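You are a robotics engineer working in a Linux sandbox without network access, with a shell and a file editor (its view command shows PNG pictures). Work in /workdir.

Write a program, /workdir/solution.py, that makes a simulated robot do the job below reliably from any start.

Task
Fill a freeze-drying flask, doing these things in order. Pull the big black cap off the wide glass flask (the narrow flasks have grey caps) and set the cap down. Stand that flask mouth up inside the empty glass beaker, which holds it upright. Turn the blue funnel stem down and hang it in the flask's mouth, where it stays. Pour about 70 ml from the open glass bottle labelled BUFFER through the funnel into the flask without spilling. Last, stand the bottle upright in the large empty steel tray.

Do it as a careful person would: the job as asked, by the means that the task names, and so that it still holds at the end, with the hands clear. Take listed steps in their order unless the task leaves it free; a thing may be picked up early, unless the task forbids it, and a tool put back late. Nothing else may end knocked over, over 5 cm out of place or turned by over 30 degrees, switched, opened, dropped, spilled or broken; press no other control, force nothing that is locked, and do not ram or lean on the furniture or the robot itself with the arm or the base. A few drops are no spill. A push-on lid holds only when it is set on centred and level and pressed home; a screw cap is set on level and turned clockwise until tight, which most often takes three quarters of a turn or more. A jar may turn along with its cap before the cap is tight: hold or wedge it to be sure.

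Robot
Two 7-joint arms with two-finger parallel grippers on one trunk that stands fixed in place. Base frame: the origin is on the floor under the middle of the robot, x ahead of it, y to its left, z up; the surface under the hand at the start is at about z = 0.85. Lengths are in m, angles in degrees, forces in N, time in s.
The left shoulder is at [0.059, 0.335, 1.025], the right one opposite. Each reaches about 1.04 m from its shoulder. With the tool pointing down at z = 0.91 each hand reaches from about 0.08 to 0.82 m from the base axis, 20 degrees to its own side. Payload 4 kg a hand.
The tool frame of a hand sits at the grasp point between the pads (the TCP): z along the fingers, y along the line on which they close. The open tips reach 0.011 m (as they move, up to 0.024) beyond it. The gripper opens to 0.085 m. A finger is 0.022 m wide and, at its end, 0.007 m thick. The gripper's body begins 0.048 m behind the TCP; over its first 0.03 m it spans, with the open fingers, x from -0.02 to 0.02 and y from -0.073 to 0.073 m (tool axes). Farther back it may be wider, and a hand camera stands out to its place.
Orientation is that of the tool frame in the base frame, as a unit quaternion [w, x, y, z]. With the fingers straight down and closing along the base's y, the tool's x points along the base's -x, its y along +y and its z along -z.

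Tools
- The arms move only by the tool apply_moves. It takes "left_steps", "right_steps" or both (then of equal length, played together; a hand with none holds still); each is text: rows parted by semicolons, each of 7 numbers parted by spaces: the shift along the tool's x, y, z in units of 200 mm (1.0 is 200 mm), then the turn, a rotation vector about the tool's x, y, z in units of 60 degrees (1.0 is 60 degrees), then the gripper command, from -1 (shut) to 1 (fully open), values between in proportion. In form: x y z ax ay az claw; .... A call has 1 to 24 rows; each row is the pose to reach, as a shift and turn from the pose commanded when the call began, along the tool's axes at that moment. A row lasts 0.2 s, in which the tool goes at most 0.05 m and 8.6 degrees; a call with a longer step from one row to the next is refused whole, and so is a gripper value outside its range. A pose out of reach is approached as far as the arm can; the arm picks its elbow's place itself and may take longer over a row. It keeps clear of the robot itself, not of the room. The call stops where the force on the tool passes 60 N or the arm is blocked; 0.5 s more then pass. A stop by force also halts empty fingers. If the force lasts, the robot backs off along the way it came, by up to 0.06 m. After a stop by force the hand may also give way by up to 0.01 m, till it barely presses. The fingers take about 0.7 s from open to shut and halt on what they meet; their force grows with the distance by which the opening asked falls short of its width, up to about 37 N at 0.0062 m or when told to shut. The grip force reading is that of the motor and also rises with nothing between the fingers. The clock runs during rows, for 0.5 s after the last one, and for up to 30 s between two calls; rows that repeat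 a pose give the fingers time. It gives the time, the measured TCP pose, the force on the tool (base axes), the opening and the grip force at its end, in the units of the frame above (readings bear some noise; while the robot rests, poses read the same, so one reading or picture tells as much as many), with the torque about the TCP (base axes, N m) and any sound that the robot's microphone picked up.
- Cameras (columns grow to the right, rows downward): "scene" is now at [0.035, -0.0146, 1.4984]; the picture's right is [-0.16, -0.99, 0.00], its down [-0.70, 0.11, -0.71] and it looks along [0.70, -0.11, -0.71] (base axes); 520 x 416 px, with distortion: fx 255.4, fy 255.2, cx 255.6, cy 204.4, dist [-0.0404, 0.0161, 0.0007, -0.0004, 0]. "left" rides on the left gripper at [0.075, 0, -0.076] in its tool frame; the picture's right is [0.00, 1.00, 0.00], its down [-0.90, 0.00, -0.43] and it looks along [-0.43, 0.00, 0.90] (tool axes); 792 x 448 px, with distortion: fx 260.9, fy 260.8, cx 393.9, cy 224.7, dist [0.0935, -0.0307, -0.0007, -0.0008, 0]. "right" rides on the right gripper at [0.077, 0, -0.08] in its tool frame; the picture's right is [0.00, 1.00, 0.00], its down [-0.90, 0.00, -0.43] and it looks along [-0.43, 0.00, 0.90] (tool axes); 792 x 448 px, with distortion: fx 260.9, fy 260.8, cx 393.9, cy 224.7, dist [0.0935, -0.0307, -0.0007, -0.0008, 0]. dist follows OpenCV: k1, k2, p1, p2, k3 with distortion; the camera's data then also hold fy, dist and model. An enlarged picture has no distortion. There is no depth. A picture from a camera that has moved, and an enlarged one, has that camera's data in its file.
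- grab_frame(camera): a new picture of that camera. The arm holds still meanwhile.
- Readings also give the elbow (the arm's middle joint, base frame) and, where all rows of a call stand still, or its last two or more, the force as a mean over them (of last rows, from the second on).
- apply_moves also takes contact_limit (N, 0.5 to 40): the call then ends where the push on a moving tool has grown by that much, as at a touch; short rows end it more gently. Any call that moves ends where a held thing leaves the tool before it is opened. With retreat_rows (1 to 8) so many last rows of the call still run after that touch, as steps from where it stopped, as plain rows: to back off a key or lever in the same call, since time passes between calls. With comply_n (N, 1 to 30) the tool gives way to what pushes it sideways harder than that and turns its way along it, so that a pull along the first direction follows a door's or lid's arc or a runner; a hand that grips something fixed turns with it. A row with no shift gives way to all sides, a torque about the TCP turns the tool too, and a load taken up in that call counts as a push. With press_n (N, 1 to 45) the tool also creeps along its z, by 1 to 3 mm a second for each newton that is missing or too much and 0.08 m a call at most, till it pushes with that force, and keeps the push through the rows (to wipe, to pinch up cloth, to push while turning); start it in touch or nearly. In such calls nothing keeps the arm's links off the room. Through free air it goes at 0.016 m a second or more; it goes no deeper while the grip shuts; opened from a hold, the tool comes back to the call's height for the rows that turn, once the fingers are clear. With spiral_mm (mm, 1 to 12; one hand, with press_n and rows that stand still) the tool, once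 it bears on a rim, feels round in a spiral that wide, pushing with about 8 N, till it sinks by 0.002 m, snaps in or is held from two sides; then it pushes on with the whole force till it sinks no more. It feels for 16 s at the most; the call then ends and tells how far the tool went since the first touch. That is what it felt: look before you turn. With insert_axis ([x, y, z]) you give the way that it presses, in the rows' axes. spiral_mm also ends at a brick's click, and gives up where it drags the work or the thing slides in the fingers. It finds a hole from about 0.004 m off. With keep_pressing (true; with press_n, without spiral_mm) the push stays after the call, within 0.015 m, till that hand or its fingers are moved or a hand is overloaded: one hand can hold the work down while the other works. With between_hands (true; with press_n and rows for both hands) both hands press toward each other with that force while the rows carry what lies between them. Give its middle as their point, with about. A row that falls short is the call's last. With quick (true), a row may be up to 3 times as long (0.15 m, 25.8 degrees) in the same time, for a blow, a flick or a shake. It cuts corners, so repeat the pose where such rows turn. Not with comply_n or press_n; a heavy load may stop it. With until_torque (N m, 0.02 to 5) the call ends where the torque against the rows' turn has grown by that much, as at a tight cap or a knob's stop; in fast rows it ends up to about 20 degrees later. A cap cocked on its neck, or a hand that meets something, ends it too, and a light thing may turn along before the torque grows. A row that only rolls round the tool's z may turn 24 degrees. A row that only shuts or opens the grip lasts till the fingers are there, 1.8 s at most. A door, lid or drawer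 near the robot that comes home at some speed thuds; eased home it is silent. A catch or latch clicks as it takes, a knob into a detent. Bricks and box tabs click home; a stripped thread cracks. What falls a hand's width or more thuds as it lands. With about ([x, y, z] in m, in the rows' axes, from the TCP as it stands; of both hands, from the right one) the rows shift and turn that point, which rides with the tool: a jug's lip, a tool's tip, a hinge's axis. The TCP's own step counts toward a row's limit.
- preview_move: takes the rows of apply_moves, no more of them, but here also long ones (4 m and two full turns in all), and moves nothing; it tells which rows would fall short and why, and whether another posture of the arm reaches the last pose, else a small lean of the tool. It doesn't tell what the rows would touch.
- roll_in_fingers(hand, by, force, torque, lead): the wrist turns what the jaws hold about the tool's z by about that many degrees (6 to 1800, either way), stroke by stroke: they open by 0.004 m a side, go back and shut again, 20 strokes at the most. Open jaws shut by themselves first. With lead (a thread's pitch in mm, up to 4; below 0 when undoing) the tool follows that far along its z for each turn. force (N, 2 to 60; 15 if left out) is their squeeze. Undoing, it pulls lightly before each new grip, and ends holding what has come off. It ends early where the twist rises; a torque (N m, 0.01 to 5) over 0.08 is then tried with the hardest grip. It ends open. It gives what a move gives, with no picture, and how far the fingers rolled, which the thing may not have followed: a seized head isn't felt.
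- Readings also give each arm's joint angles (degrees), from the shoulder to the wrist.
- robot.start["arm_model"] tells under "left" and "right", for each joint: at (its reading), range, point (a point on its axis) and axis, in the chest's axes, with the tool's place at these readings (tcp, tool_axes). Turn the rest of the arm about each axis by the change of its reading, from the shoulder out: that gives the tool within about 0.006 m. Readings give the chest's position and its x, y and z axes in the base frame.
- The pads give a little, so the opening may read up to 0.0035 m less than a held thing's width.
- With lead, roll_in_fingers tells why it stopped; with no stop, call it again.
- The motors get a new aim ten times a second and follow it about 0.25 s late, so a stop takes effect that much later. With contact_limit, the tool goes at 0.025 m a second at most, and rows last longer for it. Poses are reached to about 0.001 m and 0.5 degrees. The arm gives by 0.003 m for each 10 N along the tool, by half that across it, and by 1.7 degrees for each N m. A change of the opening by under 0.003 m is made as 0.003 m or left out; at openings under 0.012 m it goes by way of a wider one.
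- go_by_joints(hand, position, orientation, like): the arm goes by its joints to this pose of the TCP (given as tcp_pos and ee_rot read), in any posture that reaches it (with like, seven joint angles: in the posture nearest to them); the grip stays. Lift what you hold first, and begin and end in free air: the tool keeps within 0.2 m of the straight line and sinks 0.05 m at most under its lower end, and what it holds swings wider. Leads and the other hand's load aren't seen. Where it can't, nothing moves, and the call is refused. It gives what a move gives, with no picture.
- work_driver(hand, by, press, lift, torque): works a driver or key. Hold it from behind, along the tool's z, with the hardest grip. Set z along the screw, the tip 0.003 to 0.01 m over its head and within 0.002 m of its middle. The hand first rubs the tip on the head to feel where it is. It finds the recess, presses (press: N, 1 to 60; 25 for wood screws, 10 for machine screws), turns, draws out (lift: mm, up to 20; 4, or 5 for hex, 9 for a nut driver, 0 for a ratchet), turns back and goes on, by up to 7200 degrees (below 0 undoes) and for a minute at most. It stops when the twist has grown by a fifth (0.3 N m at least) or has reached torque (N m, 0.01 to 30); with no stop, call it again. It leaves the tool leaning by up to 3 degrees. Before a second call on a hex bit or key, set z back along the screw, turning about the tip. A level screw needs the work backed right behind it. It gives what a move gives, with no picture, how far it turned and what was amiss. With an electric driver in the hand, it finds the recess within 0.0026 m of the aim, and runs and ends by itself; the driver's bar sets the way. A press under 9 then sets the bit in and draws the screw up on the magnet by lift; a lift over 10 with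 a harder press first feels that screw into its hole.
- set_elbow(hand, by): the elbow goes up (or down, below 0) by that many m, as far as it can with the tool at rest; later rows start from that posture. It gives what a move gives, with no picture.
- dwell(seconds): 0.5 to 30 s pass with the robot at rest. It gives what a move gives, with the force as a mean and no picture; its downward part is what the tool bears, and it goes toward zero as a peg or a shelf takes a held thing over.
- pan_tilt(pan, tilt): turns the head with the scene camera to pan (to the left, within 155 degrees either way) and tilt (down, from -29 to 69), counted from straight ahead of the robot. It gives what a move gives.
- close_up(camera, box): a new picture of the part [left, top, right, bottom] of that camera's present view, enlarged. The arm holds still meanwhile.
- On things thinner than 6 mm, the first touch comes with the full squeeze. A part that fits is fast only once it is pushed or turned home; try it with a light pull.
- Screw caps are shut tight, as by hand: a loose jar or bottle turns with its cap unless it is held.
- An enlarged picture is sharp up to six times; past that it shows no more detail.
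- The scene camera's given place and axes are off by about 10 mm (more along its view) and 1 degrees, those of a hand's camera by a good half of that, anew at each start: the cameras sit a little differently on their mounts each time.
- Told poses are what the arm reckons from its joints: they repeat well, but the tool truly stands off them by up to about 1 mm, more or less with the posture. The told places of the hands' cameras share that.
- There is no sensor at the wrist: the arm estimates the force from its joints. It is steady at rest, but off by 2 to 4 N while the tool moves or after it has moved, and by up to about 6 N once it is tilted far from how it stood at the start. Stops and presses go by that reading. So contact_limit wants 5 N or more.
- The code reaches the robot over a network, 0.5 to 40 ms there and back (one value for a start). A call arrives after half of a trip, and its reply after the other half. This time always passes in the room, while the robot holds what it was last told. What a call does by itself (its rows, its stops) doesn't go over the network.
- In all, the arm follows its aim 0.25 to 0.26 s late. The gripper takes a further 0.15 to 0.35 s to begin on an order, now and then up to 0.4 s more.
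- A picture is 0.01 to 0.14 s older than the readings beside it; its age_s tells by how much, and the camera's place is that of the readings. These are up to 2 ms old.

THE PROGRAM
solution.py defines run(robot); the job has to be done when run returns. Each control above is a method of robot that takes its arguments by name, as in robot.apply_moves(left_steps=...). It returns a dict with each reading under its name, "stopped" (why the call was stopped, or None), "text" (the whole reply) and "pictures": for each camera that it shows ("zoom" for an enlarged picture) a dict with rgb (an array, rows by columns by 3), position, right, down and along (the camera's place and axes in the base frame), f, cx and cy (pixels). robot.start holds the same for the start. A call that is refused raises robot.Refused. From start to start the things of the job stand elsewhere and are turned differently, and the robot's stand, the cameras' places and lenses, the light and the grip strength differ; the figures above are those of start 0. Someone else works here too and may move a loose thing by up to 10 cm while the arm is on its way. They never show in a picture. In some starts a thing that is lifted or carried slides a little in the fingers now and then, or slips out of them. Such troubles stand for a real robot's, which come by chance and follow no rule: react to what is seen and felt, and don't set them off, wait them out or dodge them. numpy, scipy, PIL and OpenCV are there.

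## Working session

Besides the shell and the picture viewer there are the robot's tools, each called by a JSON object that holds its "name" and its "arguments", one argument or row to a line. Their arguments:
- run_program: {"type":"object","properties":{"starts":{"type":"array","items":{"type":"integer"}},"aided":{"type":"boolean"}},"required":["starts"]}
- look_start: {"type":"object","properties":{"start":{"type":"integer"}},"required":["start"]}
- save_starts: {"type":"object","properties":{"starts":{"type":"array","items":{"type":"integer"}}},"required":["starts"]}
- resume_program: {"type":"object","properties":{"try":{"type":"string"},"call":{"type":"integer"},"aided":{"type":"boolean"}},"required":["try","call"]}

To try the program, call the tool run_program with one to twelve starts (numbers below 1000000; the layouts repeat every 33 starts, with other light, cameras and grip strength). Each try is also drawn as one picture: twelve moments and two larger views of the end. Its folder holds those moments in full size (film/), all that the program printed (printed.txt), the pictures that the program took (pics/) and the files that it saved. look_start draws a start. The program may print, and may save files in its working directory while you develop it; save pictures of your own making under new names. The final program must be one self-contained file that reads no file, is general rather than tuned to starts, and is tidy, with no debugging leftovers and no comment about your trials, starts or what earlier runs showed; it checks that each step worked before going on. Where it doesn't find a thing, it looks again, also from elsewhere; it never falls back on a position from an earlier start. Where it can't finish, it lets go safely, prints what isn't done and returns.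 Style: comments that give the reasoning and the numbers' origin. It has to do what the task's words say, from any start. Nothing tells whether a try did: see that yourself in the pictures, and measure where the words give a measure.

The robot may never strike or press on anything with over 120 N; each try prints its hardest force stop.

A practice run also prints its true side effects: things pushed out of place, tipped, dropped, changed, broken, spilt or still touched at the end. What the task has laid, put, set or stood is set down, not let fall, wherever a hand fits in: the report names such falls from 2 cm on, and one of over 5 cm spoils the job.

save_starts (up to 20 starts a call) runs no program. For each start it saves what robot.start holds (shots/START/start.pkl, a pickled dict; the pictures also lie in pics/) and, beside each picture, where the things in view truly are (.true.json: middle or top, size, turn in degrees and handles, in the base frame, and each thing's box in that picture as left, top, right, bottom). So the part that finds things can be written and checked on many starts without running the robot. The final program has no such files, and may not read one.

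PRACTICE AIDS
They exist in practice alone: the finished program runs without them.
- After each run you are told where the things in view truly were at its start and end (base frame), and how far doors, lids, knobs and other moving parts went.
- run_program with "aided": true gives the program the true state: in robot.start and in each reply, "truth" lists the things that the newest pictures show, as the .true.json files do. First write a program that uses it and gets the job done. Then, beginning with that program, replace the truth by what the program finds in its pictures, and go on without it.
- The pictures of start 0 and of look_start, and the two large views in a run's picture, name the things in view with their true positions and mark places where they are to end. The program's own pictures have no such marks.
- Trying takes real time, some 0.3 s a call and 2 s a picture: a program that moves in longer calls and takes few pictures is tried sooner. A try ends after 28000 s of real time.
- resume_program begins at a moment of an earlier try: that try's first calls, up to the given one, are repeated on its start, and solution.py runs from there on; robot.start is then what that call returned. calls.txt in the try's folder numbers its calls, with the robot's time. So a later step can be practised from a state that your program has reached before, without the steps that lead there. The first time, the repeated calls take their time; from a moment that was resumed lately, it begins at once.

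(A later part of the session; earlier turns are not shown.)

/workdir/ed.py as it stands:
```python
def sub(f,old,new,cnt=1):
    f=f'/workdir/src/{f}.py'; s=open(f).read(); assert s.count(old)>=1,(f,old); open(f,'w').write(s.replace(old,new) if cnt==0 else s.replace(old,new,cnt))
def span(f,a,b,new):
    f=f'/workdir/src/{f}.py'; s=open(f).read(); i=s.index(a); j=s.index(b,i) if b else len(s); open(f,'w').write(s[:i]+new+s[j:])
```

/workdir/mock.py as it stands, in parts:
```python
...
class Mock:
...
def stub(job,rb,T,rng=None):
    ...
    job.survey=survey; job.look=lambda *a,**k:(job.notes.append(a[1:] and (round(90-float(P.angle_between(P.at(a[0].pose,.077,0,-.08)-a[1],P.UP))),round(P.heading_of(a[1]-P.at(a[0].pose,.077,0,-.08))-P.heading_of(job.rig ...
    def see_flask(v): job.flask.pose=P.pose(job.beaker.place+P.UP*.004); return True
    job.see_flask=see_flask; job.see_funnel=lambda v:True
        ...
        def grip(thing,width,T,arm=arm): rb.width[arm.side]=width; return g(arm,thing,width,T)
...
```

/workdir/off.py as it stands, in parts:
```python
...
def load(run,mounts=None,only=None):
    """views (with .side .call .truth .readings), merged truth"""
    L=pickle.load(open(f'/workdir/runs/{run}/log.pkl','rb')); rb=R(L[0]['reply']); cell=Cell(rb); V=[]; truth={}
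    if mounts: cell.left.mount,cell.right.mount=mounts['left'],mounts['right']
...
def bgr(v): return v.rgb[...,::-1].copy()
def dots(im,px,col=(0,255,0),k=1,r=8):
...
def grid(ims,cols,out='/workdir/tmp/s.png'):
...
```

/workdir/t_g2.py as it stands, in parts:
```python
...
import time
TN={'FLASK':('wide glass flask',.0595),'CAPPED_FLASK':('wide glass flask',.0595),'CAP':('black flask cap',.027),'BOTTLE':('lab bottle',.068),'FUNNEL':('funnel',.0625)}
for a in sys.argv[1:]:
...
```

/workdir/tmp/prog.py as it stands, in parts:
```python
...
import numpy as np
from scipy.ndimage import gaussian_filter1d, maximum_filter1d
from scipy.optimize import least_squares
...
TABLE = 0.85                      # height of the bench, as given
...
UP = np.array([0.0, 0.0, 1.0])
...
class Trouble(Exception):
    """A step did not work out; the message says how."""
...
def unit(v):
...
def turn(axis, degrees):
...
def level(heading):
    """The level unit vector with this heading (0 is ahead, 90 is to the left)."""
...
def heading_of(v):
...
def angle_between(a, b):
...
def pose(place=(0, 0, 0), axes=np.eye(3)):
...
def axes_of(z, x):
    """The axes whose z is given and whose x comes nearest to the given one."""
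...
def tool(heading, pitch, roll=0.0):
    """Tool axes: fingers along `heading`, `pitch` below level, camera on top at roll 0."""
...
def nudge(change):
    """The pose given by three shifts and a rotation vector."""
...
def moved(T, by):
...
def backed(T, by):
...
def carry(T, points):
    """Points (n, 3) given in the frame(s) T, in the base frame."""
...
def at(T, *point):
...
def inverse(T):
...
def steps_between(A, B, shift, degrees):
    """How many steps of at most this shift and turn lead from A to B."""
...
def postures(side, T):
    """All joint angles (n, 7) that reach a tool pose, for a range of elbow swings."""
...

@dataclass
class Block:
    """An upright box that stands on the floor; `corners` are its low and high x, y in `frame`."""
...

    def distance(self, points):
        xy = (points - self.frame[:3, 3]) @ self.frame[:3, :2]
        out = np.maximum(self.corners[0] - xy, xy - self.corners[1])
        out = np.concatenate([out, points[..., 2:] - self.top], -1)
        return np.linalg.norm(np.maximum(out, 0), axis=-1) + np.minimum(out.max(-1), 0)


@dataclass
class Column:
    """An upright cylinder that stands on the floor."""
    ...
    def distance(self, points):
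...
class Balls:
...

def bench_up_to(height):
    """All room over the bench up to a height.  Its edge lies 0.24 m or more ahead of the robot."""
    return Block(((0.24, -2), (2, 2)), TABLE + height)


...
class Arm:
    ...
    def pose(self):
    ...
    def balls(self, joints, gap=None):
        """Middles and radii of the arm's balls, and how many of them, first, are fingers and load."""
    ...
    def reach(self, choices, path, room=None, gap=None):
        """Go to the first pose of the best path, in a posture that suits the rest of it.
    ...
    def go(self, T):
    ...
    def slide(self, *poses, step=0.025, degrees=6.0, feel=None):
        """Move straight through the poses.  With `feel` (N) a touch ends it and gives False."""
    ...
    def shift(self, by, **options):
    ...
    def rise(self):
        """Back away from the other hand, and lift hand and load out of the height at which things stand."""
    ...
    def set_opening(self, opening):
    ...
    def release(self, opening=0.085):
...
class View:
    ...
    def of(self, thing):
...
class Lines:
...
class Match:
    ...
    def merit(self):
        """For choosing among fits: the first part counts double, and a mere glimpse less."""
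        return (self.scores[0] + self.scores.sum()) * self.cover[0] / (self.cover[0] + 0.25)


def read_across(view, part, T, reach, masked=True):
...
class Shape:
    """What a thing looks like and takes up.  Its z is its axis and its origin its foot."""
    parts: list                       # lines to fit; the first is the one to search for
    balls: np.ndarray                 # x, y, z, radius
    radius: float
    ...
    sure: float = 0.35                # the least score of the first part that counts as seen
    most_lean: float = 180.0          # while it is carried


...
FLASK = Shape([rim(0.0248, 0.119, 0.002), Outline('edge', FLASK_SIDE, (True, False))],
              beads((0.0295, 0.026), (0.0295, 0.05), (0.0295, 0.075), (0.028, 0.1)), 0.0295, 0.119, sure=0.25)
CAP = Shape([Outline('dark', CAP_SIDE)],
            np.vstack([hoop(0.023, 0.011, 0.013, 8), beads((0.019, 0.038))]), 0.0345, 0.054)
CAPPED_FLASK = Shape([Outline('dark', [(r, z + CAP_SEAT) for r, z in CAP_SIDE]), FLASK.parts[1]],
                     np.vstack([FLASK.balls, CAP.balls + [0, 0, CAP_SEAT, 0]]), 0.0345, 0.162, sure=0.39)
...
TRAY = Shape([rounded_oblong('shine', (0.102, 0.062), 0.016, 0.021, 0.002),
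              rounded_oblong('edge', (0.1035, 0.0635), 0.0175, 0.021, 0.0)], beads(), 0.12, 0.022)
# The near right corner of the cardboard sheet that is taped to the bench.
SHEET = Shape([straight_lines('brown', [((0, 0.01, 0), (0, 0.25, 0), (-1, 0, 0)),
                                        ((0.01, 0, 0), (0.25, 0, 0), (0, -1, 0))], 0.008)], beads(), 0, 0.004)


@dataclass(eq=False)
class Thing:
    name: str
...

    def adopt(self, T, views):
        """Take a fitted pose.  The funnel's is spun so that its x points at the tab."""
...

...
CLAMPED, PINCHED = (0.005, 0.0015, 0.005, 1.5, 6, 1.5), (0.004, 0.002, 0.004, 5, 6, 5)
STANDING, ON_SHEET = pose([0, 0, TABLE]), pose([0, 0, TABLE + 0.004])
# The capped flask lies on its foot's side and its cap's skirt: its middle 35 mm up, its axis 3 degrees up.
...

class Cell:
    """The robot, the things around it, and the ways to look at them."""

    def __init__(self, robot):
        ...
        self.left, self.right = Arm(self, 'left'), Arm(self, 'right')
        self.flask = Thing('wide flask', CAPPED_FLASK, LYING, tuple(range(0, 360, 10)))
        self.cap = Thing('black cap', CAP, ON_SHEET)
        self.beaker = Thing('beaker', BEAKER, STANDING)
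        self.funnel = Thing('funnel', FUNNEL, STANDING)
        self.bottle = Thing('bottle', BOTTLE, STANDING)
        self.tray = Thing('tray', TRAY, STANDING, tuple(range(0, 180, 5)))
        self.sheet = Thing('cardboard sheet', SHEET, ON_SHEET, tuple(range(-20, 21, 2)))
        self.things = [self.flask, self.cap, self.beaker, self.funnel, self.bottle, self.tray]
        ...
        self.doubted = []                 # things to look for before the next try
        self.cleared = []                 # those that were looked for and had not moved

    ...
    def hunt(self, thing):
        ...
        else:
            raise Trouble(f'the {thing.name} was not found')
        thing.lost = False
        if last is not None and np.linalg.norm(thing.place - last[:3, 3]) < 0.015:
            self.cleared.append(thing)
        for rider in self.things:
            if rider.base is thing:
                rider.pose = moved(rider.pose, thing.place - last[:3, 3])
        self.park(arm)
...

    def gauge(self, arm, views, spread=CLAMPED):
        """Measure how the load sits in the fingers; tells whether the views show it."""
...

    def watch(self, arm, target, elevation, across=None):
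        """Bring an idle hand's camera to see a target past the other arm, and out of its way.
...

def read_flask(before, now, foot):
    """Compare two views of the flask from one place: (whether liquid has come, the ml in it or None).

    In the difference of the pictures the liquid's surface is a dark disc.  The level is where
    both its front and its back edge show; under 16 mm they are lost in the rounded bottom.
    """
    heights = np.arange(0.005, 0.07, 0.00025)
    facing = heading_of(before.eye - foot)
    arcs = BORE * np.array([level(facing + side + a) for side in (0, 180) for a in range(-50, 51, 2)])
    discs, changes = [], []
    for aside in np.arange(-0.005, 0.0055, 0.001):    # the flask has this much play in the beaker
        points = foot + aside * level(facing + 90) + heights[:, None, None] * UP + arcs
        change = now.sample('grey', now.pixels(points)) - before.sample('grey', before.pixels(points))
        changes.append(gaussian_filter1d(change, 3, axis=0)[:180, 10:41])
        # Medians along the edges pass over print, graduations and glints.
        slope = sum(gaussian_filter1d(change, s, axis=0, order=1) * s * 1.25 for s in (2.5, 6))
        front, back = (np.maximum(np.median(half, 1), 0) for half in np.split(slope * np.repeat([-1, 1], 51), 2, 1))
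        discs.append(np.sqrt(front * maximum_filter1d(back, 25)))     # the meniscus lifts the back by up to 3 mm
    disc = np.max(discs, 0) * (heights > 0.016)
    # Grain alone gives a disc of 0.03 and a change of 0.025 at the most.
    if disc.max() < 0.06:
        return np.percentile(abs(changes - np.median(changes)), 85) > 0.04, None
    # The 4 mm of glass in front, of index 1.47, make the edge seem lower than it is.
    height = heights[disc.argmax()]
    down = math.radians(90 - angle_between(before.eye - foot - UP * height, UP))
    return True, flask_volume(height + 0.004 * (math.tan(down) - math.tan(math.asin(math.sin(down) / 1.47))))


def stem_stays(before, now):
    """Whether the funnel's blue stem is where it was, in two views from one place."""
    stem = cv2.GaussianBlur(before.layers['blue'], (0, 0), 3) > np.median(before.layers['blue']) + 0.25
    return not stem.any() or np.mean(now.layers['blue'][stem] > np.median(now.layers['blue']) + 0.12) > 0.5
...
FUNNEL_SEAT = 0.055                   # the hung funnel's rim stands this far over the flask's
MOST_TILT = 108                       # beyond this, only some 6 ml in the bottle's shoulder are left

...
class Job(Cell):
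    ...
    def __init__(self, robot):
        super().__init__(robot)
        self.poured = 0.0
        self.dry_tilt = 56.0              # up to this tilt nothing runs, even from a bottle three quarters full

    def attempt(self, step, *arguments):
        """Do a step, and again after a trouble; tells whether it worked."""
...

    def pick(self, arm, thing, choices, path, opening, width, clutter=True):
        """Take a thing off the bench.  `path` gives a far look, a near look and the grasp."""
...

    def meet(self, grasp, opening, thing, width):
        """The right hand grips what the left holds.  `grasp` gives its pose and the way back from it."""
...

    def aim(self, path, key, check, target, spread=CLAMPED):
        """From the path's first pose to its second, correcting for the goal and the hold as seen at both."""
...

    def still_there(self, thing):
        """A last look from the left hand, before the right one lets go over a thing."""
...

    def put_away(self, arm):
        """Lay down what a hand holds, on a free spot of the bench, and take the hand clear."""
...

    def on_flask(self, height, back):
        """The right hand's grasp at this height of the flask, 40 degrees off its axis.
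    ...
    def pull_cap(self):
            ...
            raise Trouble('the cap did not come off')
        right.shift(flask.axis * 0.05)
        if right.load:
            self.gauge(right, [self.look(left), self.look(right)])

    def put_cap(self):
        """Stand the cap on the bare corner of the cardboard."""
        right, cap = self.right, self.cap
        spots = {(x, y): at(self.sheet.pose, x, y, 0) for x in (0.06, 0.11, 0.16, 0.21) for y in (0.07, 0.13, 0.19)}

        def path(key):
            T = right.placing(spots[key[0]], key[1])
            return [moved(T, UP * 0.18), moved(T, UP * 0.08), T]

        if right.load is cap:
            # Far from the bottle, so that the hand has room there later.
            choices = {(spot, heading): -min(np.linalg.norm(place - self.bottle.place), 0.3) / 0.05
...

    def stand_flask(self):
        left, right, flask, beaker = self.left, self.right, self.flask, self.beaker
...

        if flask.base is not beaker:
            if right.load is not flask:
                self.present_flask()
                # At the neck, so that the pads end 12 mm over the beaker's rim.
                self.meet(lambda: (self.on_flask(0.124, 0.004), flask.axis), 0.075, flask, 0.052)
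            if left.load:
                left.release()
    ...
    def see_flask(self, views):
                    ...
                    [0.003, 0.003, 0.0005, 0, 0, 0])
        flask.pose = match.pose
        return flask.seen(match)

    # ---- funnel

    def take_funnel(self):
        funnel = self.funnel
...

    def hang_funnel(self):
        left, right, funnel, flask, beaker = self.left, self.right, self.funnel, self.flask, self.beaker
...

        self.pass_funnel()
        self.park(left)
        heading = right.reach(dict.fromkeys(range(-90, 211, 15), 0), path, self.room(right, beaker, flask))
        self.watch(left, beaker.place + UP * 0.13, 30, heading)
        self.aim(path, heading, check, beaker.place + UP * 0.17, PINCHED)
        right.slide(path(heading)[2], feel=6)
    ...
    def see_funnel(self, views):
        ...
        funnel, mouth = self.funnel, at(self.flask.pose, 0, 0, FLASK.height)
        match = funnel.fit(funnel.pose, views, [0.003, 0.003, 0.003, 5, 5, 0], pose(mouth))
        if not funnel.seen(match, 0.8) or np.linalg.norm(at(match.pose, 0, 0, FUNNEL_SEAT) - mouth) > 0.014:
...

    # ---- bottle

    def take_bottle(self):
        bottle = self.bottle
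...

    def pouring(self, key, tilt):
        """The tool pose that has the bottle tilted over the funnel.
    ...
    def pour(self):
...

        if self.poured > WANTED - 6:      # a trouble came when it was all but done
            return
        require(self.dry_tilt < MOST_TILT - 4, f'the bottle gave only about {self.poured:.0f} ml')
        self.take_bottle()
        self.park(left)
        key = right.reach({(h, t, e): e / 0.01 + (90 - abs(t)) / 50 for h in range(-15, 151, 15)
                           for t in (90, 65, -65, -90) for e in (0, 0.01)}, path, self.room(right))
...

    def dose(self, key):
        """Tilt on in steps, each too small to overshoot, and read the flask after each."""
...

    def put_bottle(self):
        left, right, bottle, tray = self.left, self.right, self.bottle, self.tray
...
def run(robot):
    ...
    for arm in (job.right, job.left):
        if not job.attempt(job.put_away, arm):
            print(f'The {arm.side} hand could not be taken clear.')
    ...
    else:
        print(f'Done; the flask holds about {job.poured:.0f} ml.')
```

```bash
cd /workdir; cp -r src tmp/src_v3; cat > /tmp/e1.py <<'E'
import sys; sys.path.insert(0,'/workdir')
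from ed import *
span('p1','''    def distance(self, points):
        squares''','''

def bench_up_to''','''    def distance(self, points):
        flat, distances = points.reshape(-1, 3), []
        for part in np.array_split(flat, 1 + len(flat) * len(self.radii) // 500_000):     # to spare memory
            squares = (part ** 2).sum(1)[:, None] - 2 * part @ self.middles.T + (self.middles ** 2).sum(1)
            distances.append((np.sqrt(np.maximum(squares, 0)) - self.radii).min(1))
        return np.concatenate(distances).reshape(points.shape[:-1])
''')
sub('p3','''        """For choosing among fits: the first part counts double, and a mere glimpse less."""
        return (self.scores[0] + self.scores.sum()) * self.cover[0] / (self.cover[0] + 0.25)
''','''        """For choosing among fits: the first part counts double, and a mere glimpse less."""
        worth = self.scores * self.cover / (self.cover + 0.25)
        return worth[0] + worth.sum()
''')
span('p4','@dataclass(eq=False)\nclass Thing','''    def adopt(''','''def lying(height, slope):
    """The pose of a thing on its side: its foot this high over the bench, its axis this many degrees up."""
    return pose([0, 0, TABLE + height], turn([0, 1, 0], 90 - slope))


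STANDING, ON_SHEET = pose([0, 0, TABLE]), pose([0, 0, TABLE + 0.004])
# The ways in which things come to rest.  They follow from the profiles: on its side, a thing
# rolls on its two widest rings.
RESTS = {CAPPED_FLASK: [lying(0.032, 3)], FLASK: [lying(0.0315, 0)], BOTTLE: [STANDING],
         FUNNEL: [STANDING, lying(0.055, -22.4)],
         CAP: [ON_SHEET, lying(0.056, -90), lying(0.0365, 0), lying(0.0415, -25.6)]}


@dataclass(eq=False)
class Thing:
    name: str
    shape: Shape
    rest: np.ndarray                  # how it lies on the bench, at x = y = 0 and not turned
    pose: np.ndarray = None
    base: 'Thing' = None              # what it stands or hangs in
    lost: bool = False                # it has dropped; its pose is where it was last held

    @property
    def place(self):
        return self.pose[:3, 3]

    @property
    def axis(self):
        return self.pose[:3, 2]

    @property
    def middle(self):
        return at(self.pose, 0, 0, self.shape.height / 2)

    def solid(self):
        if len(self.shape.balls) == 0:
            return Column(self.place, self.shape.radius, self.place[2] + self.shape.height)
        return Balls(carry(self.pose, self.shape.balls[:, :3]), self.shape.balls[:, 3])

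    def seen(self, match, share=1.0):
        return match.cover[0] > 0.45 * share and match.scores[0] > self.shape.sure * share

    def glimpsed(self, match):
        """Enough to believe that it is still there: a fainter first part, or a clear second one."""
        return self.seen(match, 0.6) or ((match.cover[1:] > 0.5) & (match.scores[1:] > 0.4)).any()

    def fit(self, T, views, spread, frame=None):
        return fit(self.shape.parts, T, [view.of(self) for view in views], spread, frame)

    def turns(self, rest):
        """The turns about the vertical at which it looks different."""
        return self.shape.turns if abs(rest[2, 2]) > 0.99 else range(0, 360, 10)

    def settle(self, T, views):
        """Fit it near T as it lies on the bench.

        Its height is known, and must not creep from fit to fit, unless it has dropped: then it
        may have come to lie on something.
        """
        middle = pose(at(T, 0, 0, self.shape.height / 2))
        if self.lost:
            return self.fit(T, views, [0.008, 0.008, 0.006, 6, 6, 8], middle)
        spread = [0.005, 0.005, 0.0005, 0, 0, 4 * (len(self.turns(T)) > 1)]
        return self.fit(moved(T, UP * (self.rest - T)[2, 3]), views, spread, middle)

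    def find(self, views, near=None):
        """Search the views for it, all over or near its former pose; tells whether it was found."""
        part, around = self.shape.parts[self.shape.sought], None if near is None else near[:3, 3]
        guesses = np.array([search(part, rest, views, self.turns(rest), around)
                            for rest in (RESTS[self.shape] if self.lost else [self.rest])]).swapaxes(0, 1)
        same = None if near is None or self.lost else self.settle(near, views)
        for batch in (guesses[:4], guesses[4:])[:1 + (len(views) > 2)]:
            matches = (self.settle(T, views) for T in np.concatenate(batch))
            best = max(filter(self.seen, matches), key=lambda m: m.merit, default=None)
            if same and self.glimpsed(same) and (best is None or same.merit > 0.9 * best.merit):
                best = same
            if best:
                self.adopt(best.pose, views)
                if self.lost:
                    self.rest, self.lost = moved(self.pose, self.place * [-1, -1, 0]), False
                return True
        return False

''')
sub('p4','@dataclass\nclass Shape','@dataclass(eq=False)\nclass Shape')
sub('p4','''    parts: list                       # lines to fit; the first is the one to search for
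''','''    parts: list                       # lines to fit, the most telling first
''')
sub('p4','''    most_lean: float = 180.0          # while it is carried
''','''    sought: int = 0                   # the part to search the bench for
    turns: range = range(1)           # those about its axis at which it looks different
    most_lean: float = 180.0          # while it is carried
''')
sub('p4',"0.0295, 0.119, sure=0.25)","0.0295, 0.119,\n              sure=0.25, sought=1)")
sub('p4',"0.021, 0.0)], beads(), 0.12, 0.022)","0.021, 0.0)], beads(), 0.12, 0.022,\n             turns=range(0, 180, 5))")
sub('p4',"0.008)], beads(), 0, 0.004)","0.008)], beads(), 0, 0.004,\n              turns=range(-20, 21, 2))")
span('p5','STANDING, ON_SHEET =','\n\nclass Cell','')
sub('p5',"CAPPED_FLASK, LYING, tuple(range(0, 360, 10)))","CAPPED_FLASK, RESTS[CAPPED_FLASK][0])")
sub('p5',"STANDING, tuple(range(0, 180, 5)))","STANDING)")
sub('p5',"ON_SHEET, tuple(range(-20, 21, 2)))","ON_SHEET)")
E
python /tmp/e1.py; cat > t_drop.py <<'E'
from off import *
import time
run,name,*groups=sys.argv[1:]; L=pickle.load(open(f'runs/{run}/log.pkl','rb')); M=[e['mounts'] for e in L if 'mounts' in e][-1]
TN={'FLASK':('wide glass flask',.0595),'CAPPED_FLASK':('wide glass flask',.0595),'CAP':('black flask cap',.027),'FUNNEL':('funnel',.0625)}; nm,z=TN[name]; ims=[]
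for g in groups:
    a,b=map(int,g.split('-')); V,T=load(run,M,range(a,b+1)); th=Thing('',getattr(P,name),STANDING); th.lost=True; tr=V[-1].truth[nm]; t0=time.time()
    ok=th.find(V,pose(np.array(tr['centre'])+[-.1,.1,0]) if len(V)<4 else None)
    m=th.settle(th.pose,V) if ok else None
    print(g,len(V),ok,ok and ((th.middle-tr['centre'])*1000).round(),ok and angle_between(th.axis,UP).round(),tr['tilt'],m and m.scores,'%.0fs'%(time.time()-t0))
    for v in V[:3]:
        im=bgr(v); c=v.pixels(np.array(tr['centre'])); k=3
        A=np.array([[k,0,200-k*c[0]],[0,k,200-k*c[1]]]); im=cv2.warpAffine(im,A,(400,400),flags=cv2.INTER_CUBIC)
        if ok:
            for p in th.shape.parts: dots(im,v.pixels(carry(th.pose,p.seen_from(at(inverse(th.pose),*v.eye))[0]))@A[:,:2].T+A[:,2],r=14)
        ims.append(im)
grid(ims[:9],3)
E
grep -n grab runs/018_start11/calls.txt | awk -F: '$1>114 && $1<215 {printf "%s ",$1}'
```

```text
117 119 121 126 129 134 136 138 140 142 145 150 152 154 157 160 162 166 169 171 177 180 185 187 189 191 193 196 201 203 205 208 211 213 
```

```bash
cd /workdir; python t_drop.py 018_start11 FUNNEL 116-122 125-146 165-172 149-162 176-181 
```

```text
116-122 3 True [-5. -7.  3.] 114.0 113 [0.6332] 2s
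125-146 8 True [-6. -7.  6.] 112.0 113 [0.6305] 6s
165-172 3 True [-5. -7.  5.] 114.0 113 [0.6328] 2s
149-162 6 True [-4. -5.  4.] 112.0 113 [0.6535] 3s
176-181 2 True [-6. -8.  6.] 113.0 113 [0.638] 1s
```

View /workdir/tmp/s.png

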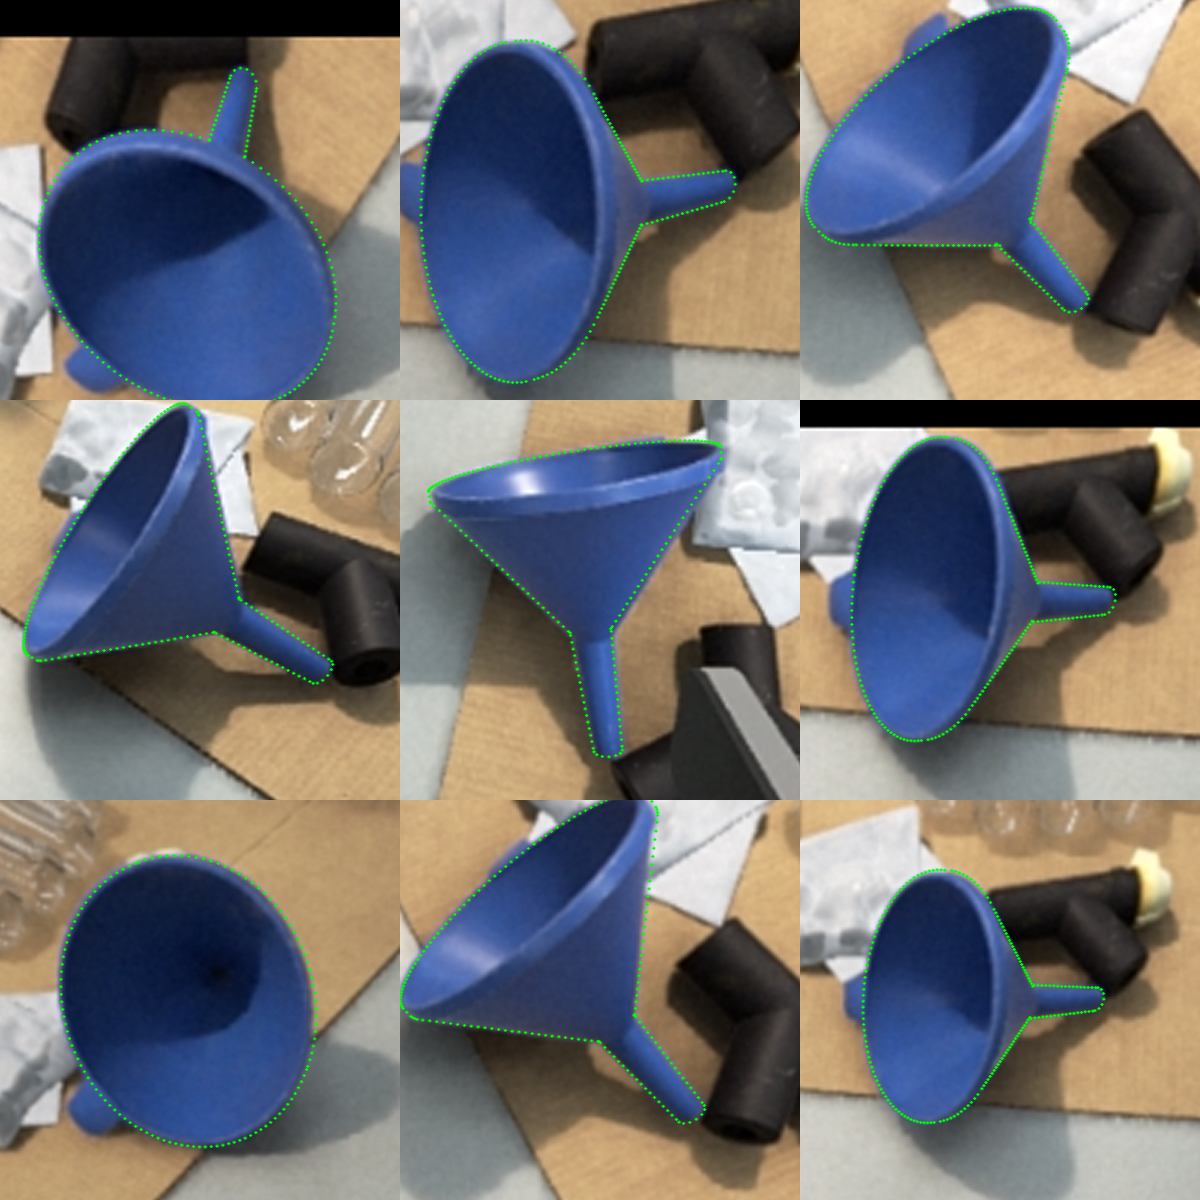

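```bash
cd /workdir; cat > /tmp/e2.py <<'E'
import sys; sys.path.insert(0,'/workdir')
from ed import *
sub('p4',"0.0345, 0.054)\nCAPPED","0.0345, 0.054, sure=0.45)\nCAPPED")
# ---- p5
sub('p5','''        else:
            raise Trouble(f'the {thing.name} was not found')
        thing.lost = False
''','''        else:
            self.cleared.append(thing)
            raise Trouble(f'the {thing.name} was not found')
''')
sub('p5',"# those that were looked for and had not moved","# those that were looked for to no purpose")
span('p5','    def gauge(','    def watch(','''    def gauge(self, arm, views):
        """Measure how the load sits in the fingers; tells whether the views show it."""
        load, spread = arm.load, PINCHED if arm.gap < 0.012 else CLAMPED

        def best_of(slides, swings):
            changes = (nudge([x, 0, z, 0, math.radians(s), 0]) for x in slides for z in slides for s in swings)
            return max((load.fit(arm.pose @ change @ arm.hold, views, spread, arm.pose) for change in changes),
                       key=lambda match: match.merit)

        match = best_of([0], (-8, 0, 8))
        # A rim alone can fit in a wrong pose; sides that are in their place score over 0.3.
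        if not load.seen(match) or ((match.cover[1:] > 0.3) & (match.scores[1:] < 0.3)).any():
            far = best_of(np.linspace(-0.028, 0.028, 5), range(-30, 31, 15))      # all that the pads allow
            if load.seen(far) and far.merit > 1.1 * match.merit:
                match = far
            elif not load.glimpsed(match):
                return False
        load.adopt(match.pose, views)
        arm.hold = inverse(arm.pose) @ load.pose
        return True

''')
# ---- p6
span('p6','def read_flask(','def stem_stays','''def read_flask(before, now, foot):
    """The ml in the flask from two views from one place, or None where no level shows.

    In the difference of the pictures the liquid's surface is a disc, most often a dark one.  The
    level is where both its front and its back edge show; under 16 mm they are lost in the
    rounded bottom.
    """
    heights = np.arange(0.005, 0.07, 0.00025)
    facing = heading_of(before.eye - foot)
    arcs = BORE * np.array([[level(facing + side + a) for a in np.linspace(-55, 55, 51)] for side in (0, 180)])
    discs = []
    for aside in np.arange(-0.005, 0.0055, 0.001):    # the flask has this much play in the beaker
        edges = []
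        for arc, sign in zip(arcs, (-1, 1)):
            points = foot + aside * level(facing + 90) + heights[:, None, None] * UP + arc
            change = now.sample('grey', now.pixels(points)) - before.sample('grey', before.pixels(points))
            step = sign * 6.25 * gaussian_filter(change, (2.5, 2), order=(1, 0))
            # An edge has to show along 70 % of the arc, which glints, drops and shadows do not.
            edges.append(np.percentile(maximum_filter1d(np.maximum(step, -0.7 * step), 5, axis=0), 30, axis=1))
        # The meniscus lifts the back edge by up to 3 mm.
        discs.append(np.sqrt(gaussian_filter1d(edges[0], 2) * maximum_filter1d(edges[1], 25)))
    disc = np.max(discs, 0) * (heights > 0.016)
    if disc.max() < 0.055:            # twice what grain and shadows give in a dry flask
        return None
    # The 4 mm of glass in front, of index 1.47, make the edge seem lower than it is.
    height = heights[disc.argmax()]
    down = math.radians(90 - angle_between(before.eye - foot - UP * height, UP))
    return flask_volume(height + 0.004 * (math.tan(down) - math.tan(math.asin(math.sin(down) / 1.47))))


''')
sub('p1',"import gaussian_filter1d,","import gaussian_filter, gaussian_filter1d,")
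span('p6','        self.poured = 0.0\n','    def attempt','''        self.tilt = 56.0                  # the farthest so far; up to 56 even a bottle three quarters full keeps all
        self.levels = []                  # the readings of the flask, as (tilt, ml)

''')
span('p6','    def pick(','    def meet(','''    def pick(self, arm, thing, grasps):
        """Take a thing off the bench.

        `grasps` gives the ways to take it as it lies: their costs by key, the path for a key
        (a far look, a near look, the grasp), the opening to come with and the width to expect.
        """
        def sits():                       # within half a pad's width of where it was gripped
            return self.gauge(arm, [self.look(arm)]) and np.linalg.norm((arm.hold @ inverse(hold))[:3, 3]) < 0.012

        choices, path, opening, width = grasps()
        self.park(self.other(arm))
        key = arm.reach(choices, lambda key: [*path(key), moved(path(key)[2], UP * 0.14)],
                        self.room(arm, thing, clutter=self.clutter.distance(thing.middle) > 0.06), opening)
        arm.set_opening(opening)
        self.confirm(thing, [self.look(arm)])
        arm.slide(path(key)[1])
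        self.confirm(thing, [self.look(arm)])
        _, near, grasp = path(key)
        if arm.slide(grasp, feel=8) and arm.grip(thing, width, thing.pose):
            hold, lay = arm.hold, thing.pose
            arm.shift(UP * 0.03, step=0.01)
            if sits():
                arm.rise()
                if sits():
                    return
            arm.slide(moved(grasp, -UP * 0.003), feel=5)      # put it back, to take it anew
            arm.release(opening)
            thing.pose = lay
        arm.slide(near)
        raise Trouble(f'the {arm.side} hand got no good hold of the {thing.name}')

    def take(self, arm, thing, grasps):
        """Pick a thing up; the other hand fetches it first if it lies out of this one's reach."""
        if thing.lost:
            self.hunt(thing)
        try:
            self.pick(arm, thing, grasps)
        except NoWay:
            helper = self.other(arm)
            if helper.load:
                raise
            self.pick(helper, thing, grasps)
            self.put_away(helper)
            self.pick(arm, thing, grasps)

''')
span('p6','    def aim(','    def still_there','''    def aim(self, path, key, check, target):
        """From the path's first pose to its second, correcting for the goal and the hold as seen at both."""
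        right, planned = self.right, path(key)[1]
        for _ in range(2):
            views = [self.look(self.left, target, 0.3), self.look(right)]
            check(views)
            require(self.gauge(right, views), f'the {right.load.name} is not seen in the hand')
            # A large correction needs a new plan.
            require(steps_between(planned, path(key)[1], 0.03, 12) == 1, f'the {right.load.name} has slid in the hand')
            right.slide(path(key)[1])

    def set_down(self, arm, T, play=0.01):
        """Lower the load to a pose till it touches; tells whether that was within `play` of its height."""
        if arm.slide(moved(T, UP * (play + 0.002)), feel=6):
            arm.slide(moved(T, -UP * (play + 0.003)), step=0.004, feel=5)
        return abs((arm.pose - T)[2, 3]) < play

''')
span('p6','    def put_away(','    def on_flask(','''    def put_away(self, arm, spots=None):
        """Lay what a hand holds on a free one of the spots (x, y: cost), by default near the bench's edge."""
        thing, other = arm.load, self.other(arm)
        # In the way of lying in which the fingers come most nearly from above.
        rest = min((rest @ pose(axes=turn(UP, spin)) for rest in RESTS[thing.shape] for spin in range(0, 360, 15)),
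                   key=lambda rest: (rest @ inverse(arm.hold))[2, 2])

        def path(key):
            T = pose([*key[0], 0], turn(UP, key[1])) @ rest @ inverse(arm.hold)
            return [moved(T, UP * 0.18), moved(T, UP * 0.08), T, moved(backed(T, 0.05), UP * 0.04)]

        choices = {(spot, spin): cost for spin in range(0, 360, 15) for spot, cost in (spots or SPARE_SPOTS).items()}
        if not spots:                     # where the other hand can take it from
            choices = {key: 5 * (len(postures(other.side, path(key)[0])) < 8) for key in choices}
            self.park(other)
        key = arm.reach(choices, path, self.room(arm))
        self.confirm(None, [self.look(arm)])
        _, over, down, clear = path(key)
        arm.slide(over)
        # It may have slid in the fingers unseen, by as much as a pad is wide.
        require(self.set_down(arm, down, 0.022), f'the {thing.name} met something on its way down')
        arm.release(min(arm.gap + 0.025, 0.085))
        thing.rest = rest
        arm.slide(clear)
        if not thing.find([self.look(arm)], thing.pose):
            thing.lost = True
            self.hunt(thing)

    def clear_hand(self, arm):
        if arm.load:
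            self.put_away(arm)
        self.park(arm)

    # ---- flask and cap

    def flask_grasps(self):
        def path(pitch):
            # Across the flask's middle, leaning back toward its foot for reach, so that the
            # camera looks at the cap.  Under 55 degrees the palm would meet the glass.
            T = pose(at(self.flask.pose, 0, 0, 0.06), tool(heading_of(self.flask.axis), pitch))
            T = backed(T, np.interp(pitch, [55, 65], [0.007, 0.003]))
            return [backed(T, 0.18), backed(T, 0.07), T]

        # Open to 76 mm only: a narrow flask lies close beside it.
        return {pitch: abs(pitch - 67) / 10 for pitch in (55, 60, 65, 70, 80, 90, 100)}, path, 0.076, 0.059

    def cap_grasps(self):
        """Across its skirt from above, however it lies, with the finger tips clear of the bench."""
        def path(heading):
            T = pose(at(self.cap.pose, 0, 0, 0.01), tool(heading, 90))
            T[2, 3] = max(T[2, 3], TABLE + 0.024)
            return [backed(T, 0.18), backed(T, 0.08), T]

        headings = heading_of(self.cap.axis) + np.arange(0, 360, 30)
        return {h: 0 for h in headings if abs(level(h + 90) @ self.cap.axis) < 0.2}, path, 0.085, 0.069

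    def present_flask(self):
        """Have the flask in the left hand in front of the trunk, its mouth 50 degrees up toward the right."""
        left = self.left
        if self.right.load is self.flask:
            self.put_away(self.right)
        if left.load is not self.flask:
            self.take(left, self.flask, self.flask_grasps)
        left.go(pose([0.48, 0.05, 1.14], tool(-90, math.degrees(math.atan2(left.hold[0, 2], left.hold[2, 2])) - 50)))

''')
sub('p6','''        right.shift(flask.axis * 0.05)
        if right.load:
            self.gauge(right, [self.look(left), self.look(right)])
''','''        right.shift(flask.axis * 0.05)
''')
span('p6','    def put_cap(','    def stand_flask','''    def put_cap(self):
        """Stand the cap on the bare corner of the cardboard, far from the bottle, where the hand needs room."""
        if self.cap.lost:
            with contextlib.suppress(NoWay):          # where no hand gets at it, it has to stay
                self.take(self.right, self.cap, self.cap_grasps)
        if self.right.load:
            spots = (at(self.sheet.pose, x, y, 0)[:2] for x in (0.06, 0.11, 0.16, 0.21) for y in (0.07, 0.13, 0.19))
            self.put_away(self.right, {tuple(spot): -min(np.linalg.norm(spot - self.bottle.place[:2]), 0.3) / 0.05
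                                       for spot in spots})

''')
sub('p6','''        if flask.base is not beaker:
            if right.load is not flask:
                self.present_flask()
                # At the neck, so that the pads end 12 mm over the beaker's rim.
                self.meet(lambda: (self.on_flask(0.124, 0.004), flask.axis), 0.075, flask, 0.052)
''','''        if flask.lost and self.over_beaker(flask) and self.make_sure(self.see_flask, beaker.place + UP * 0.1):
            flask.base, flask.lost = beaker, False
        if flask.base is not beaker:
            if right.load is not flask or self.troubles == TRIES // 2:        # halfway, with a fresh grip
                self.present_flask()
                # By the neck alone: pads that touch its shoulder squeeze the flask out.
                self.meet(lambda: (self.on_flask(0.1285, 0.004), flask.axis), 0.075, flask, 0.052)
''')
sub('p6','''    def see_flask(''','''    def over_beaker(self, thing):
        return np.linalg.norm((thing.place - self.beaker.place)[:2]) < 0.03

    def see_flask(''')
sub('p6','''        flask.pose = match.pose
        return flask.seen(match)
''','''        if flask.seen(match):
            flask.pose = match.pose
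        return flask.seen(match)
''')
span('p6','    def take_funnel(','    def hang_funnel','''    def on_wall(self, out, side=1):
        """The pinch of the funnel's wall on the side `out`, 6 mm in from the rim.

        Between the pads the wall comes to lie 32 degrees off the axis.
        """
        axis = self.funnel.axis
        out = unit(out - axis * (out @ axis))
        wall = axis * math.cos(math.radians(32)) - out * math.sin(math.radians(32))
        return pose(at(self.funnel.pose, 0, 0, 0.003) + out * 0.0555 + wall * 0.006,
                    axes_of(wall, side * np.cross(axis, out)))

    def funnel_grasps(self):
        """By the stem if it stands on its rim; else by its wall, which is high over whatever lies near."""
        funnel, tab = self.funnel, self.funnel.pose[:3, 0]

        def stem(key):
            T = pose(at(funnel.pose, 0, 0, 0.102), tool(*key))
            return [moved(T, UP * 0.18), moved(T, UP * 0.07), T]

        def wall(key):
            T = self.on_wall(turn(funnel.axis, key[0]) @ UP, key[1])
            return [backed(T, 0.18), backed(T, 0.07), T]

        if funnel.axis[2] > 0.7:
            # The right hand will pinch the wall on the side of the tool's +y: the tab must be elsewhere.
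            return {(heading, pitch): (90 - pitch) / 10 + 0.5 * (level(heading + 270) @ tab)
                    for heading in range(-180, 180, 15) for pitch in (90, 75, 60)
                    if angle_between(level(heading + 270), tab) > 60}, stem, 0.05, 0.018
        return {(spin, side): abs(spin) / 30 for spin in range(-60, 61, 15) for side in (1, -1)
                if angle_between(turn(funnel.axis, spin) @ UP, tab) > 40}, wall, 0.043, 0.008

    def pass_funnel(self):
        """Have the funnel in the right hand, pinched by its wall."""
        left, right, funnel = self.left, self.right, self.funnel
        if funnel.lost:
            self.hunt(funnel)
        if left.load and left.gap < 0.012 and not right.load:         # a fetch that was cut short
            self.put_away(left)
        if not (left.load or right.load):
            self.take(left if funnel.axis[2] > 0.7 else right, funnel, self.funnel_grasps)
        if not right.load:
            pitch = math.degrees(math.atan2(-left.hold[0, 2], -left.hold[2, 2]))      # that holds it level
            left.go(pose([0.52, 0.16, 1.17], tool(-70, pitch)))
            self.meet(lambda: (T := self.on_wall(np.cross(UP, funnel.axis)), -T[:3, 2]), 0.043, funnel, 0.008)
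        if left.load:
            left.release(0.05)
            left.slide(backed(left.pose, 0.1))
            self.gauge(right, [self.look(left), self.look(right)])
            left.slide(backed(left.pose, 0.05))

''')
sub('p6','''        self.pass_funnel()
        self.park(left)
''','''        if funnel.lost and self.over_beaker(funnel) and self.make_sure(self.see_funnel, beaker.place + UP * 0.13):
            return
        self.pass_funnel()
        self.park(left)
''')
sub('p6',"beaker.place + UP * 0.17, PINCHED)","beaker.place + UP * 0.17)")
span('p6','''        match = funnel.fit(funnel.pose, views, [0.003''','''    # ---- bottle''','''        seated = pose(mouth + UP * FUNNEL_SEAT, axes_of(-UP, funnel.pose[:3, 0]))
        match = max((funnel.fit(T, views, [0.003, 0.003, 0.003, 5, 5, 0], pose(mouth)) for T in (funnel.pose, seated)),
                    key=lambda match: match.merit)
        if not funnel.seen(match, 0.8) or np.linalg.norm(at(match.pose, 0, 0, FUNNEL_SEAT) - mouth) > 0.014:
            return False
        funnel.adopt(match.pose, views)
        funnel.base, funnel.lost = self.beaker, False
        return True

''')
span('p6','    def take_bottle(','    def pouring(','''    def bottle_grasps(self):
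        def path(key):
            # At 54 mm, near the middle of its weight, and a little short of its axis for the palm's sake.
            back = level(key[0])
            T = pose(at(self.bottle.pose, 0, 0, 0.054) - 0.003 * back, tool(*key))
            return [moved(T, UP * 0.15 - back * 0.11), moved(T, UP * 0.04 - back * 0.075), T]

        return ({(heading, pitch): (pitch - 24) / 8 for heading in range(-75, 166, 15) for pitch in (24, 30, 36)},
                path, 0.085, 0.07)

    def take_bottle(self):
        if self.right.load is not self.bottle:
            self.take(self.right, self.bottle, self.bottle_grasps)

''')
span('p6','''        if self.poured > WANTED - 6:''','''        self.take_bottle()
        self.park(left)
        key''','''        if min(self.amounts()) > WANTED - 6:          # a trouble came when it was all but done
            return
        require(self.tilt < MOST_TILT, f'the bottle gave only about {self.amounts()[-1]:.0f} ml')
''')
span('p6','    def dose(','    def put_bottle','''    def amounts(self):
        """What is in the flask by each of the last two readings, with what the bottle has given since."""
        return ([0, 0] + [ml + ML_PER_DEGREE * (self.tilt - tilt) for tilt, ml in self.levels])[-2:]

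    def dose(self, key):
        """Tilt on in steps, each too small to overshoot, and read the flask after each.

        No single reading is trusted: the higher of the last two sets the step, and both must say enough.
        """
        left, right, foot = self.left, self.right, self.flask.place
        before = self.look(left, foot + UP * 0.035, 0.11)
        right.slide(*(self.pouring(key, t) for t in (70, 85, self.tilt - 2) if t <= self.tilt - 2), degrees=2)
        while self.amounts()[1] < WANTED - 2.5 or self.amounts()[0] < WANTED - 12:
            require(self.tilt < MOST_TILT, 'the bottle is empty')
            self.tilt += float(np.clip((WANTED - max(self.amounts())) / MOST_PER_DEGREE, 0.4, 3.0))
            right.slide(self.pouring(key, self.tilt), degrees=1)
            # The stream takes some seconds to die down, which matters most near the end.
            self.note(self.robot.dwell(seconds=8 if self.levels else 4))
            now = self.look(left, foot + UP * 0.035, 0.11)
            require(stem_stays(before, now), 'the funnel has moved')
            amount = read_flask(before, now, foot)
            if amount is not None:
                self.levels.append((self.tilt, amount))

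''')
sub('p6',"job.attempt(job.put_away, arm)","job.attempt(job.clear_hand, arm)")
sub('p6',"{job.poured:.0f}","{job.amounts()[-1]:.0f}")
sub('p6',"MOST_TILT = 108 ","SPARE_SPOTS = dict.fromkeys(itertools.product((0.4, 0.48), (-0.45, -0.3, -0.15, 0, 0.15, 0.3, 0.45)), 0)\nMOST_TILT = 108 ")
E
python /tmp/e2.py; cat mock.py; python -c "
import sys;sys.path.insert(0,'.')
from off import *
print(tool(30,90)[:,1], level(30+270), level(30+90))"
```

```text
"""kinematic stand-in for the robot, for planner tests"""
import sys,pickle,numpy as np
sys.path.insert(0,'/workdir/tmp')
import prog as P
from scipy.spatial.transform import Rotation
class Refused(Exception): pass
class Mock:
    Refused=Refused
    def __init__(s,n,verbose=False):
        s.start=pickle.load(open(f'/workdir/shots/{n}/start.pkl','rb')); s.j={h:np.array(s.start[h+'_joint angles']) for h in('left','right')}
        s.gap={'left':.085,'right':.085}; s.t=0; s.v=verbose; s.calls=0; s.width={'left':0,'right':0}
    def reply(s):
        r={'stopped':None,'time':s.t}; s.calls+=1
        for h in s.j:
            T=P.forward(h,s.j[h])[0]; x,y,z,w=Rotation.from_matrix(T[:3,:3]).as_quat()
            r.update({h+'_tcp_pos':T[:3,3],h+'_ee_rot':[w,x,y,z],h+'_joint angles':s.j[h],h+'_finger_gap':s.gap[h]})
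        return r
    def go_by_joints(s,hand,position,orientation,like):
        s.t+=abs(s.j[hand]-like).max()/20+1; s.j[hand]=np.array(like)
        if s.v: print('   joints',hand,np.round(position,3),np.round(like).astype(int))
        return s.reply()
    def apply_moves(s,left_steps=None,right_steps=None,**kw):
        for h,t in(('left',left_steps),('right',right_steps)):
            if t is None: continue
            T0=P.forward(h,s.j[h])[0]
            for row in t.split(';'):
                r=np.array(row.split(),float); T=T0@P.pose(r[:3]*.2,Rotation.from_rotvec(np.radians(r[3:6]*60)).as_matrix())
                s.j[h]=P.follow(h,s.j[h][None],T[None])[0][0]; s.t+=.2; s.gap[h]=max((r[6]+1)/2*.085,s.width[h] if r[6]<-.99 else 0)
        return s.reply()
    def grab_frame(s,camera): return {'pictures':s.start['pictures']}

import json,glob,time,traceback
def layout(n):
    T={}
    for f in glob.glob(f'/workdir/shots/{n}/pics/*.true.json'):
        for t in json.load(open(f))['things']:
            if 'centre' in t: T[t['name']]=t
    return T
def stub(job,rb,T,rng=None):
    def xy(n,d): 
        c=np.array(T[n]['centre'][:2]) if n in T else np.array(d)
        return c
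    f=xy('wide glass flask',[.76,.07]); sh=f-[.76,.07]
    def survey():
        job.park(job.right)
        for arm in(job.left,job.right):
            n=len(list(job.tour(arm))); job.park(arm)
            if n<6: print('  tour',arm.side,n)
        job.flask.pose=P.pose([*f,0],P.turn(P.UP,-26))@P.LYING
        job.sheet.pose=P.pose([.572+sh[0],-.24+sh[1],.854],P.turn(P.UP,-4.4))
        for t,n,d in((job.beaker,'lab beaker',(.45,.05)),(job.funnel,'funnel',(.45,.3)),(job.bottle,'lab bottle',(.5,-.45)),(job.tray,'steel instrument tray',(.4,-.25))):
            t.pose=P.pose([*xy(n,d),.85],P.turn(P.UP,T[n]['yaw'] if n in T else 0))
        job.furnish()
        if rng is not None:
            t=[job.flask,job.beaker,job.beaker,job.funnel,job.bottle,job.tray][rng.integers(6)]; p0=t.pose
            for k in range(100):
                t.pose=P.moved(p0,P.level(rng.uniform(0,360))*rng.uniform(.06,.1))
                if t.place[0]>.335+sh[0] and all(np.linalg.norm((o.place-t.place)[:2])>min(o.shape.radius,.08)+min(t.shape.radius,.08)+.02 for o in job.placed() if o is not t) and min(b.distance(t.place+P.UP*.02) for b in job.furniture+([job.clutter] if t is not job.flask else []))>t.shape.radius+.01: break
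            else: t.pose=p0
            job.note_moved=(t.name,t.place.round(2))
    job.survey=survey; job.look=lambda *a,**k:(job.notes.append(a[1:] and (round(90-float(P.angle_between(P.at(a[0].pose,.077,0,-.08)-a[1],P.UP))),round(P.heading_of(a[1]-P.at(a[0].pose,.077,0,-.08))-P.heading_of(job.right.pose[:3,2])),round(float(np.linalg.norm(P.at(a[0].pose,.077,0,-.08)-a[1])),2))),None)[1]; job.notes=[]; job.confirm=lambda *a:True; job.dose=lambda k:setattr(job,"poured",70) or job.look(job.left,job.flask.place+P.UP*.03) or job.right.slide(job.pouring(k,70),job.pouring(k,85),job.pouring(k,100)); job.gauge=lambda *a:True; job.still_there=lambda t:True; job.make_sure=lambda c,t:(job.see_flask(0) if c==job.see_flask else True)
    def see_flask(v): job.flask.pose=P.pose(job.beaker.place+P.UP*.004); return True
    job.see_flask=see_flask; job.see_funnel=lambda v:True
    g=P.Arm.grip
    for arm in(job.left,job.right):
        def grip(thing,width,T,arm=arm): rb.width[arm.side]=width; return g(arm,thing,width,T)
        arm.grip=grip
    job.set_down=lambda arm,T:arm.slide(T)
    rb.dwell=lambda seconds:rb.reply()
    if hasattr(P,'Gauge'): pass
    if os.path.exists('/workdir/mock_extra.py'): exec(open('/workdir/mock_extra.py').read())
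import os,io,contextlib
if __name__=='__main__':
    v='-v' in sys.argv; mv='-m' in sys.argv
    for n in [int(a) for a in sys.argv[1:] if a[0]!='-']:
        rb=Mock(n%33,v); job=P.Job(rb); stub(job,rb,layout(n%33),np.random.default_rng(n) if mv else None); t=time.time(); out='ok'
        for name in 'survey pull_cap put_cap stand_flask hang_funnel pour put_bottle'.split():
            if v: print(name,round(time.time()-t,1))
            try:
                with contextlib.redirect_stdout(sys.stdout if v or name=='survey' else io.StringIO()): getattr(job,name)()
            except P.Trouble as e:
                out=f'{name}: {e} line {[f.lineno for f in traceback.extract_tb(e.__traceback__)]} beaker {job.beaker.place.round(2)} bottle {job.bottle.place.round(2)}'; break
        print(n,out,getattr(job,'note_moved',''),[n for n in job.notes if n][1:][::2][:2]+[n for n in job.notes if n][4:6],'t %.0f calls %d cpu %.0f'%(rb.t,rb.calls,time.time()-t),flush=True)
[ 0.5   -0.866  0.   ] [ 0.5   -0.866  0.   ] [-0.5    0.866  0.   ]
```

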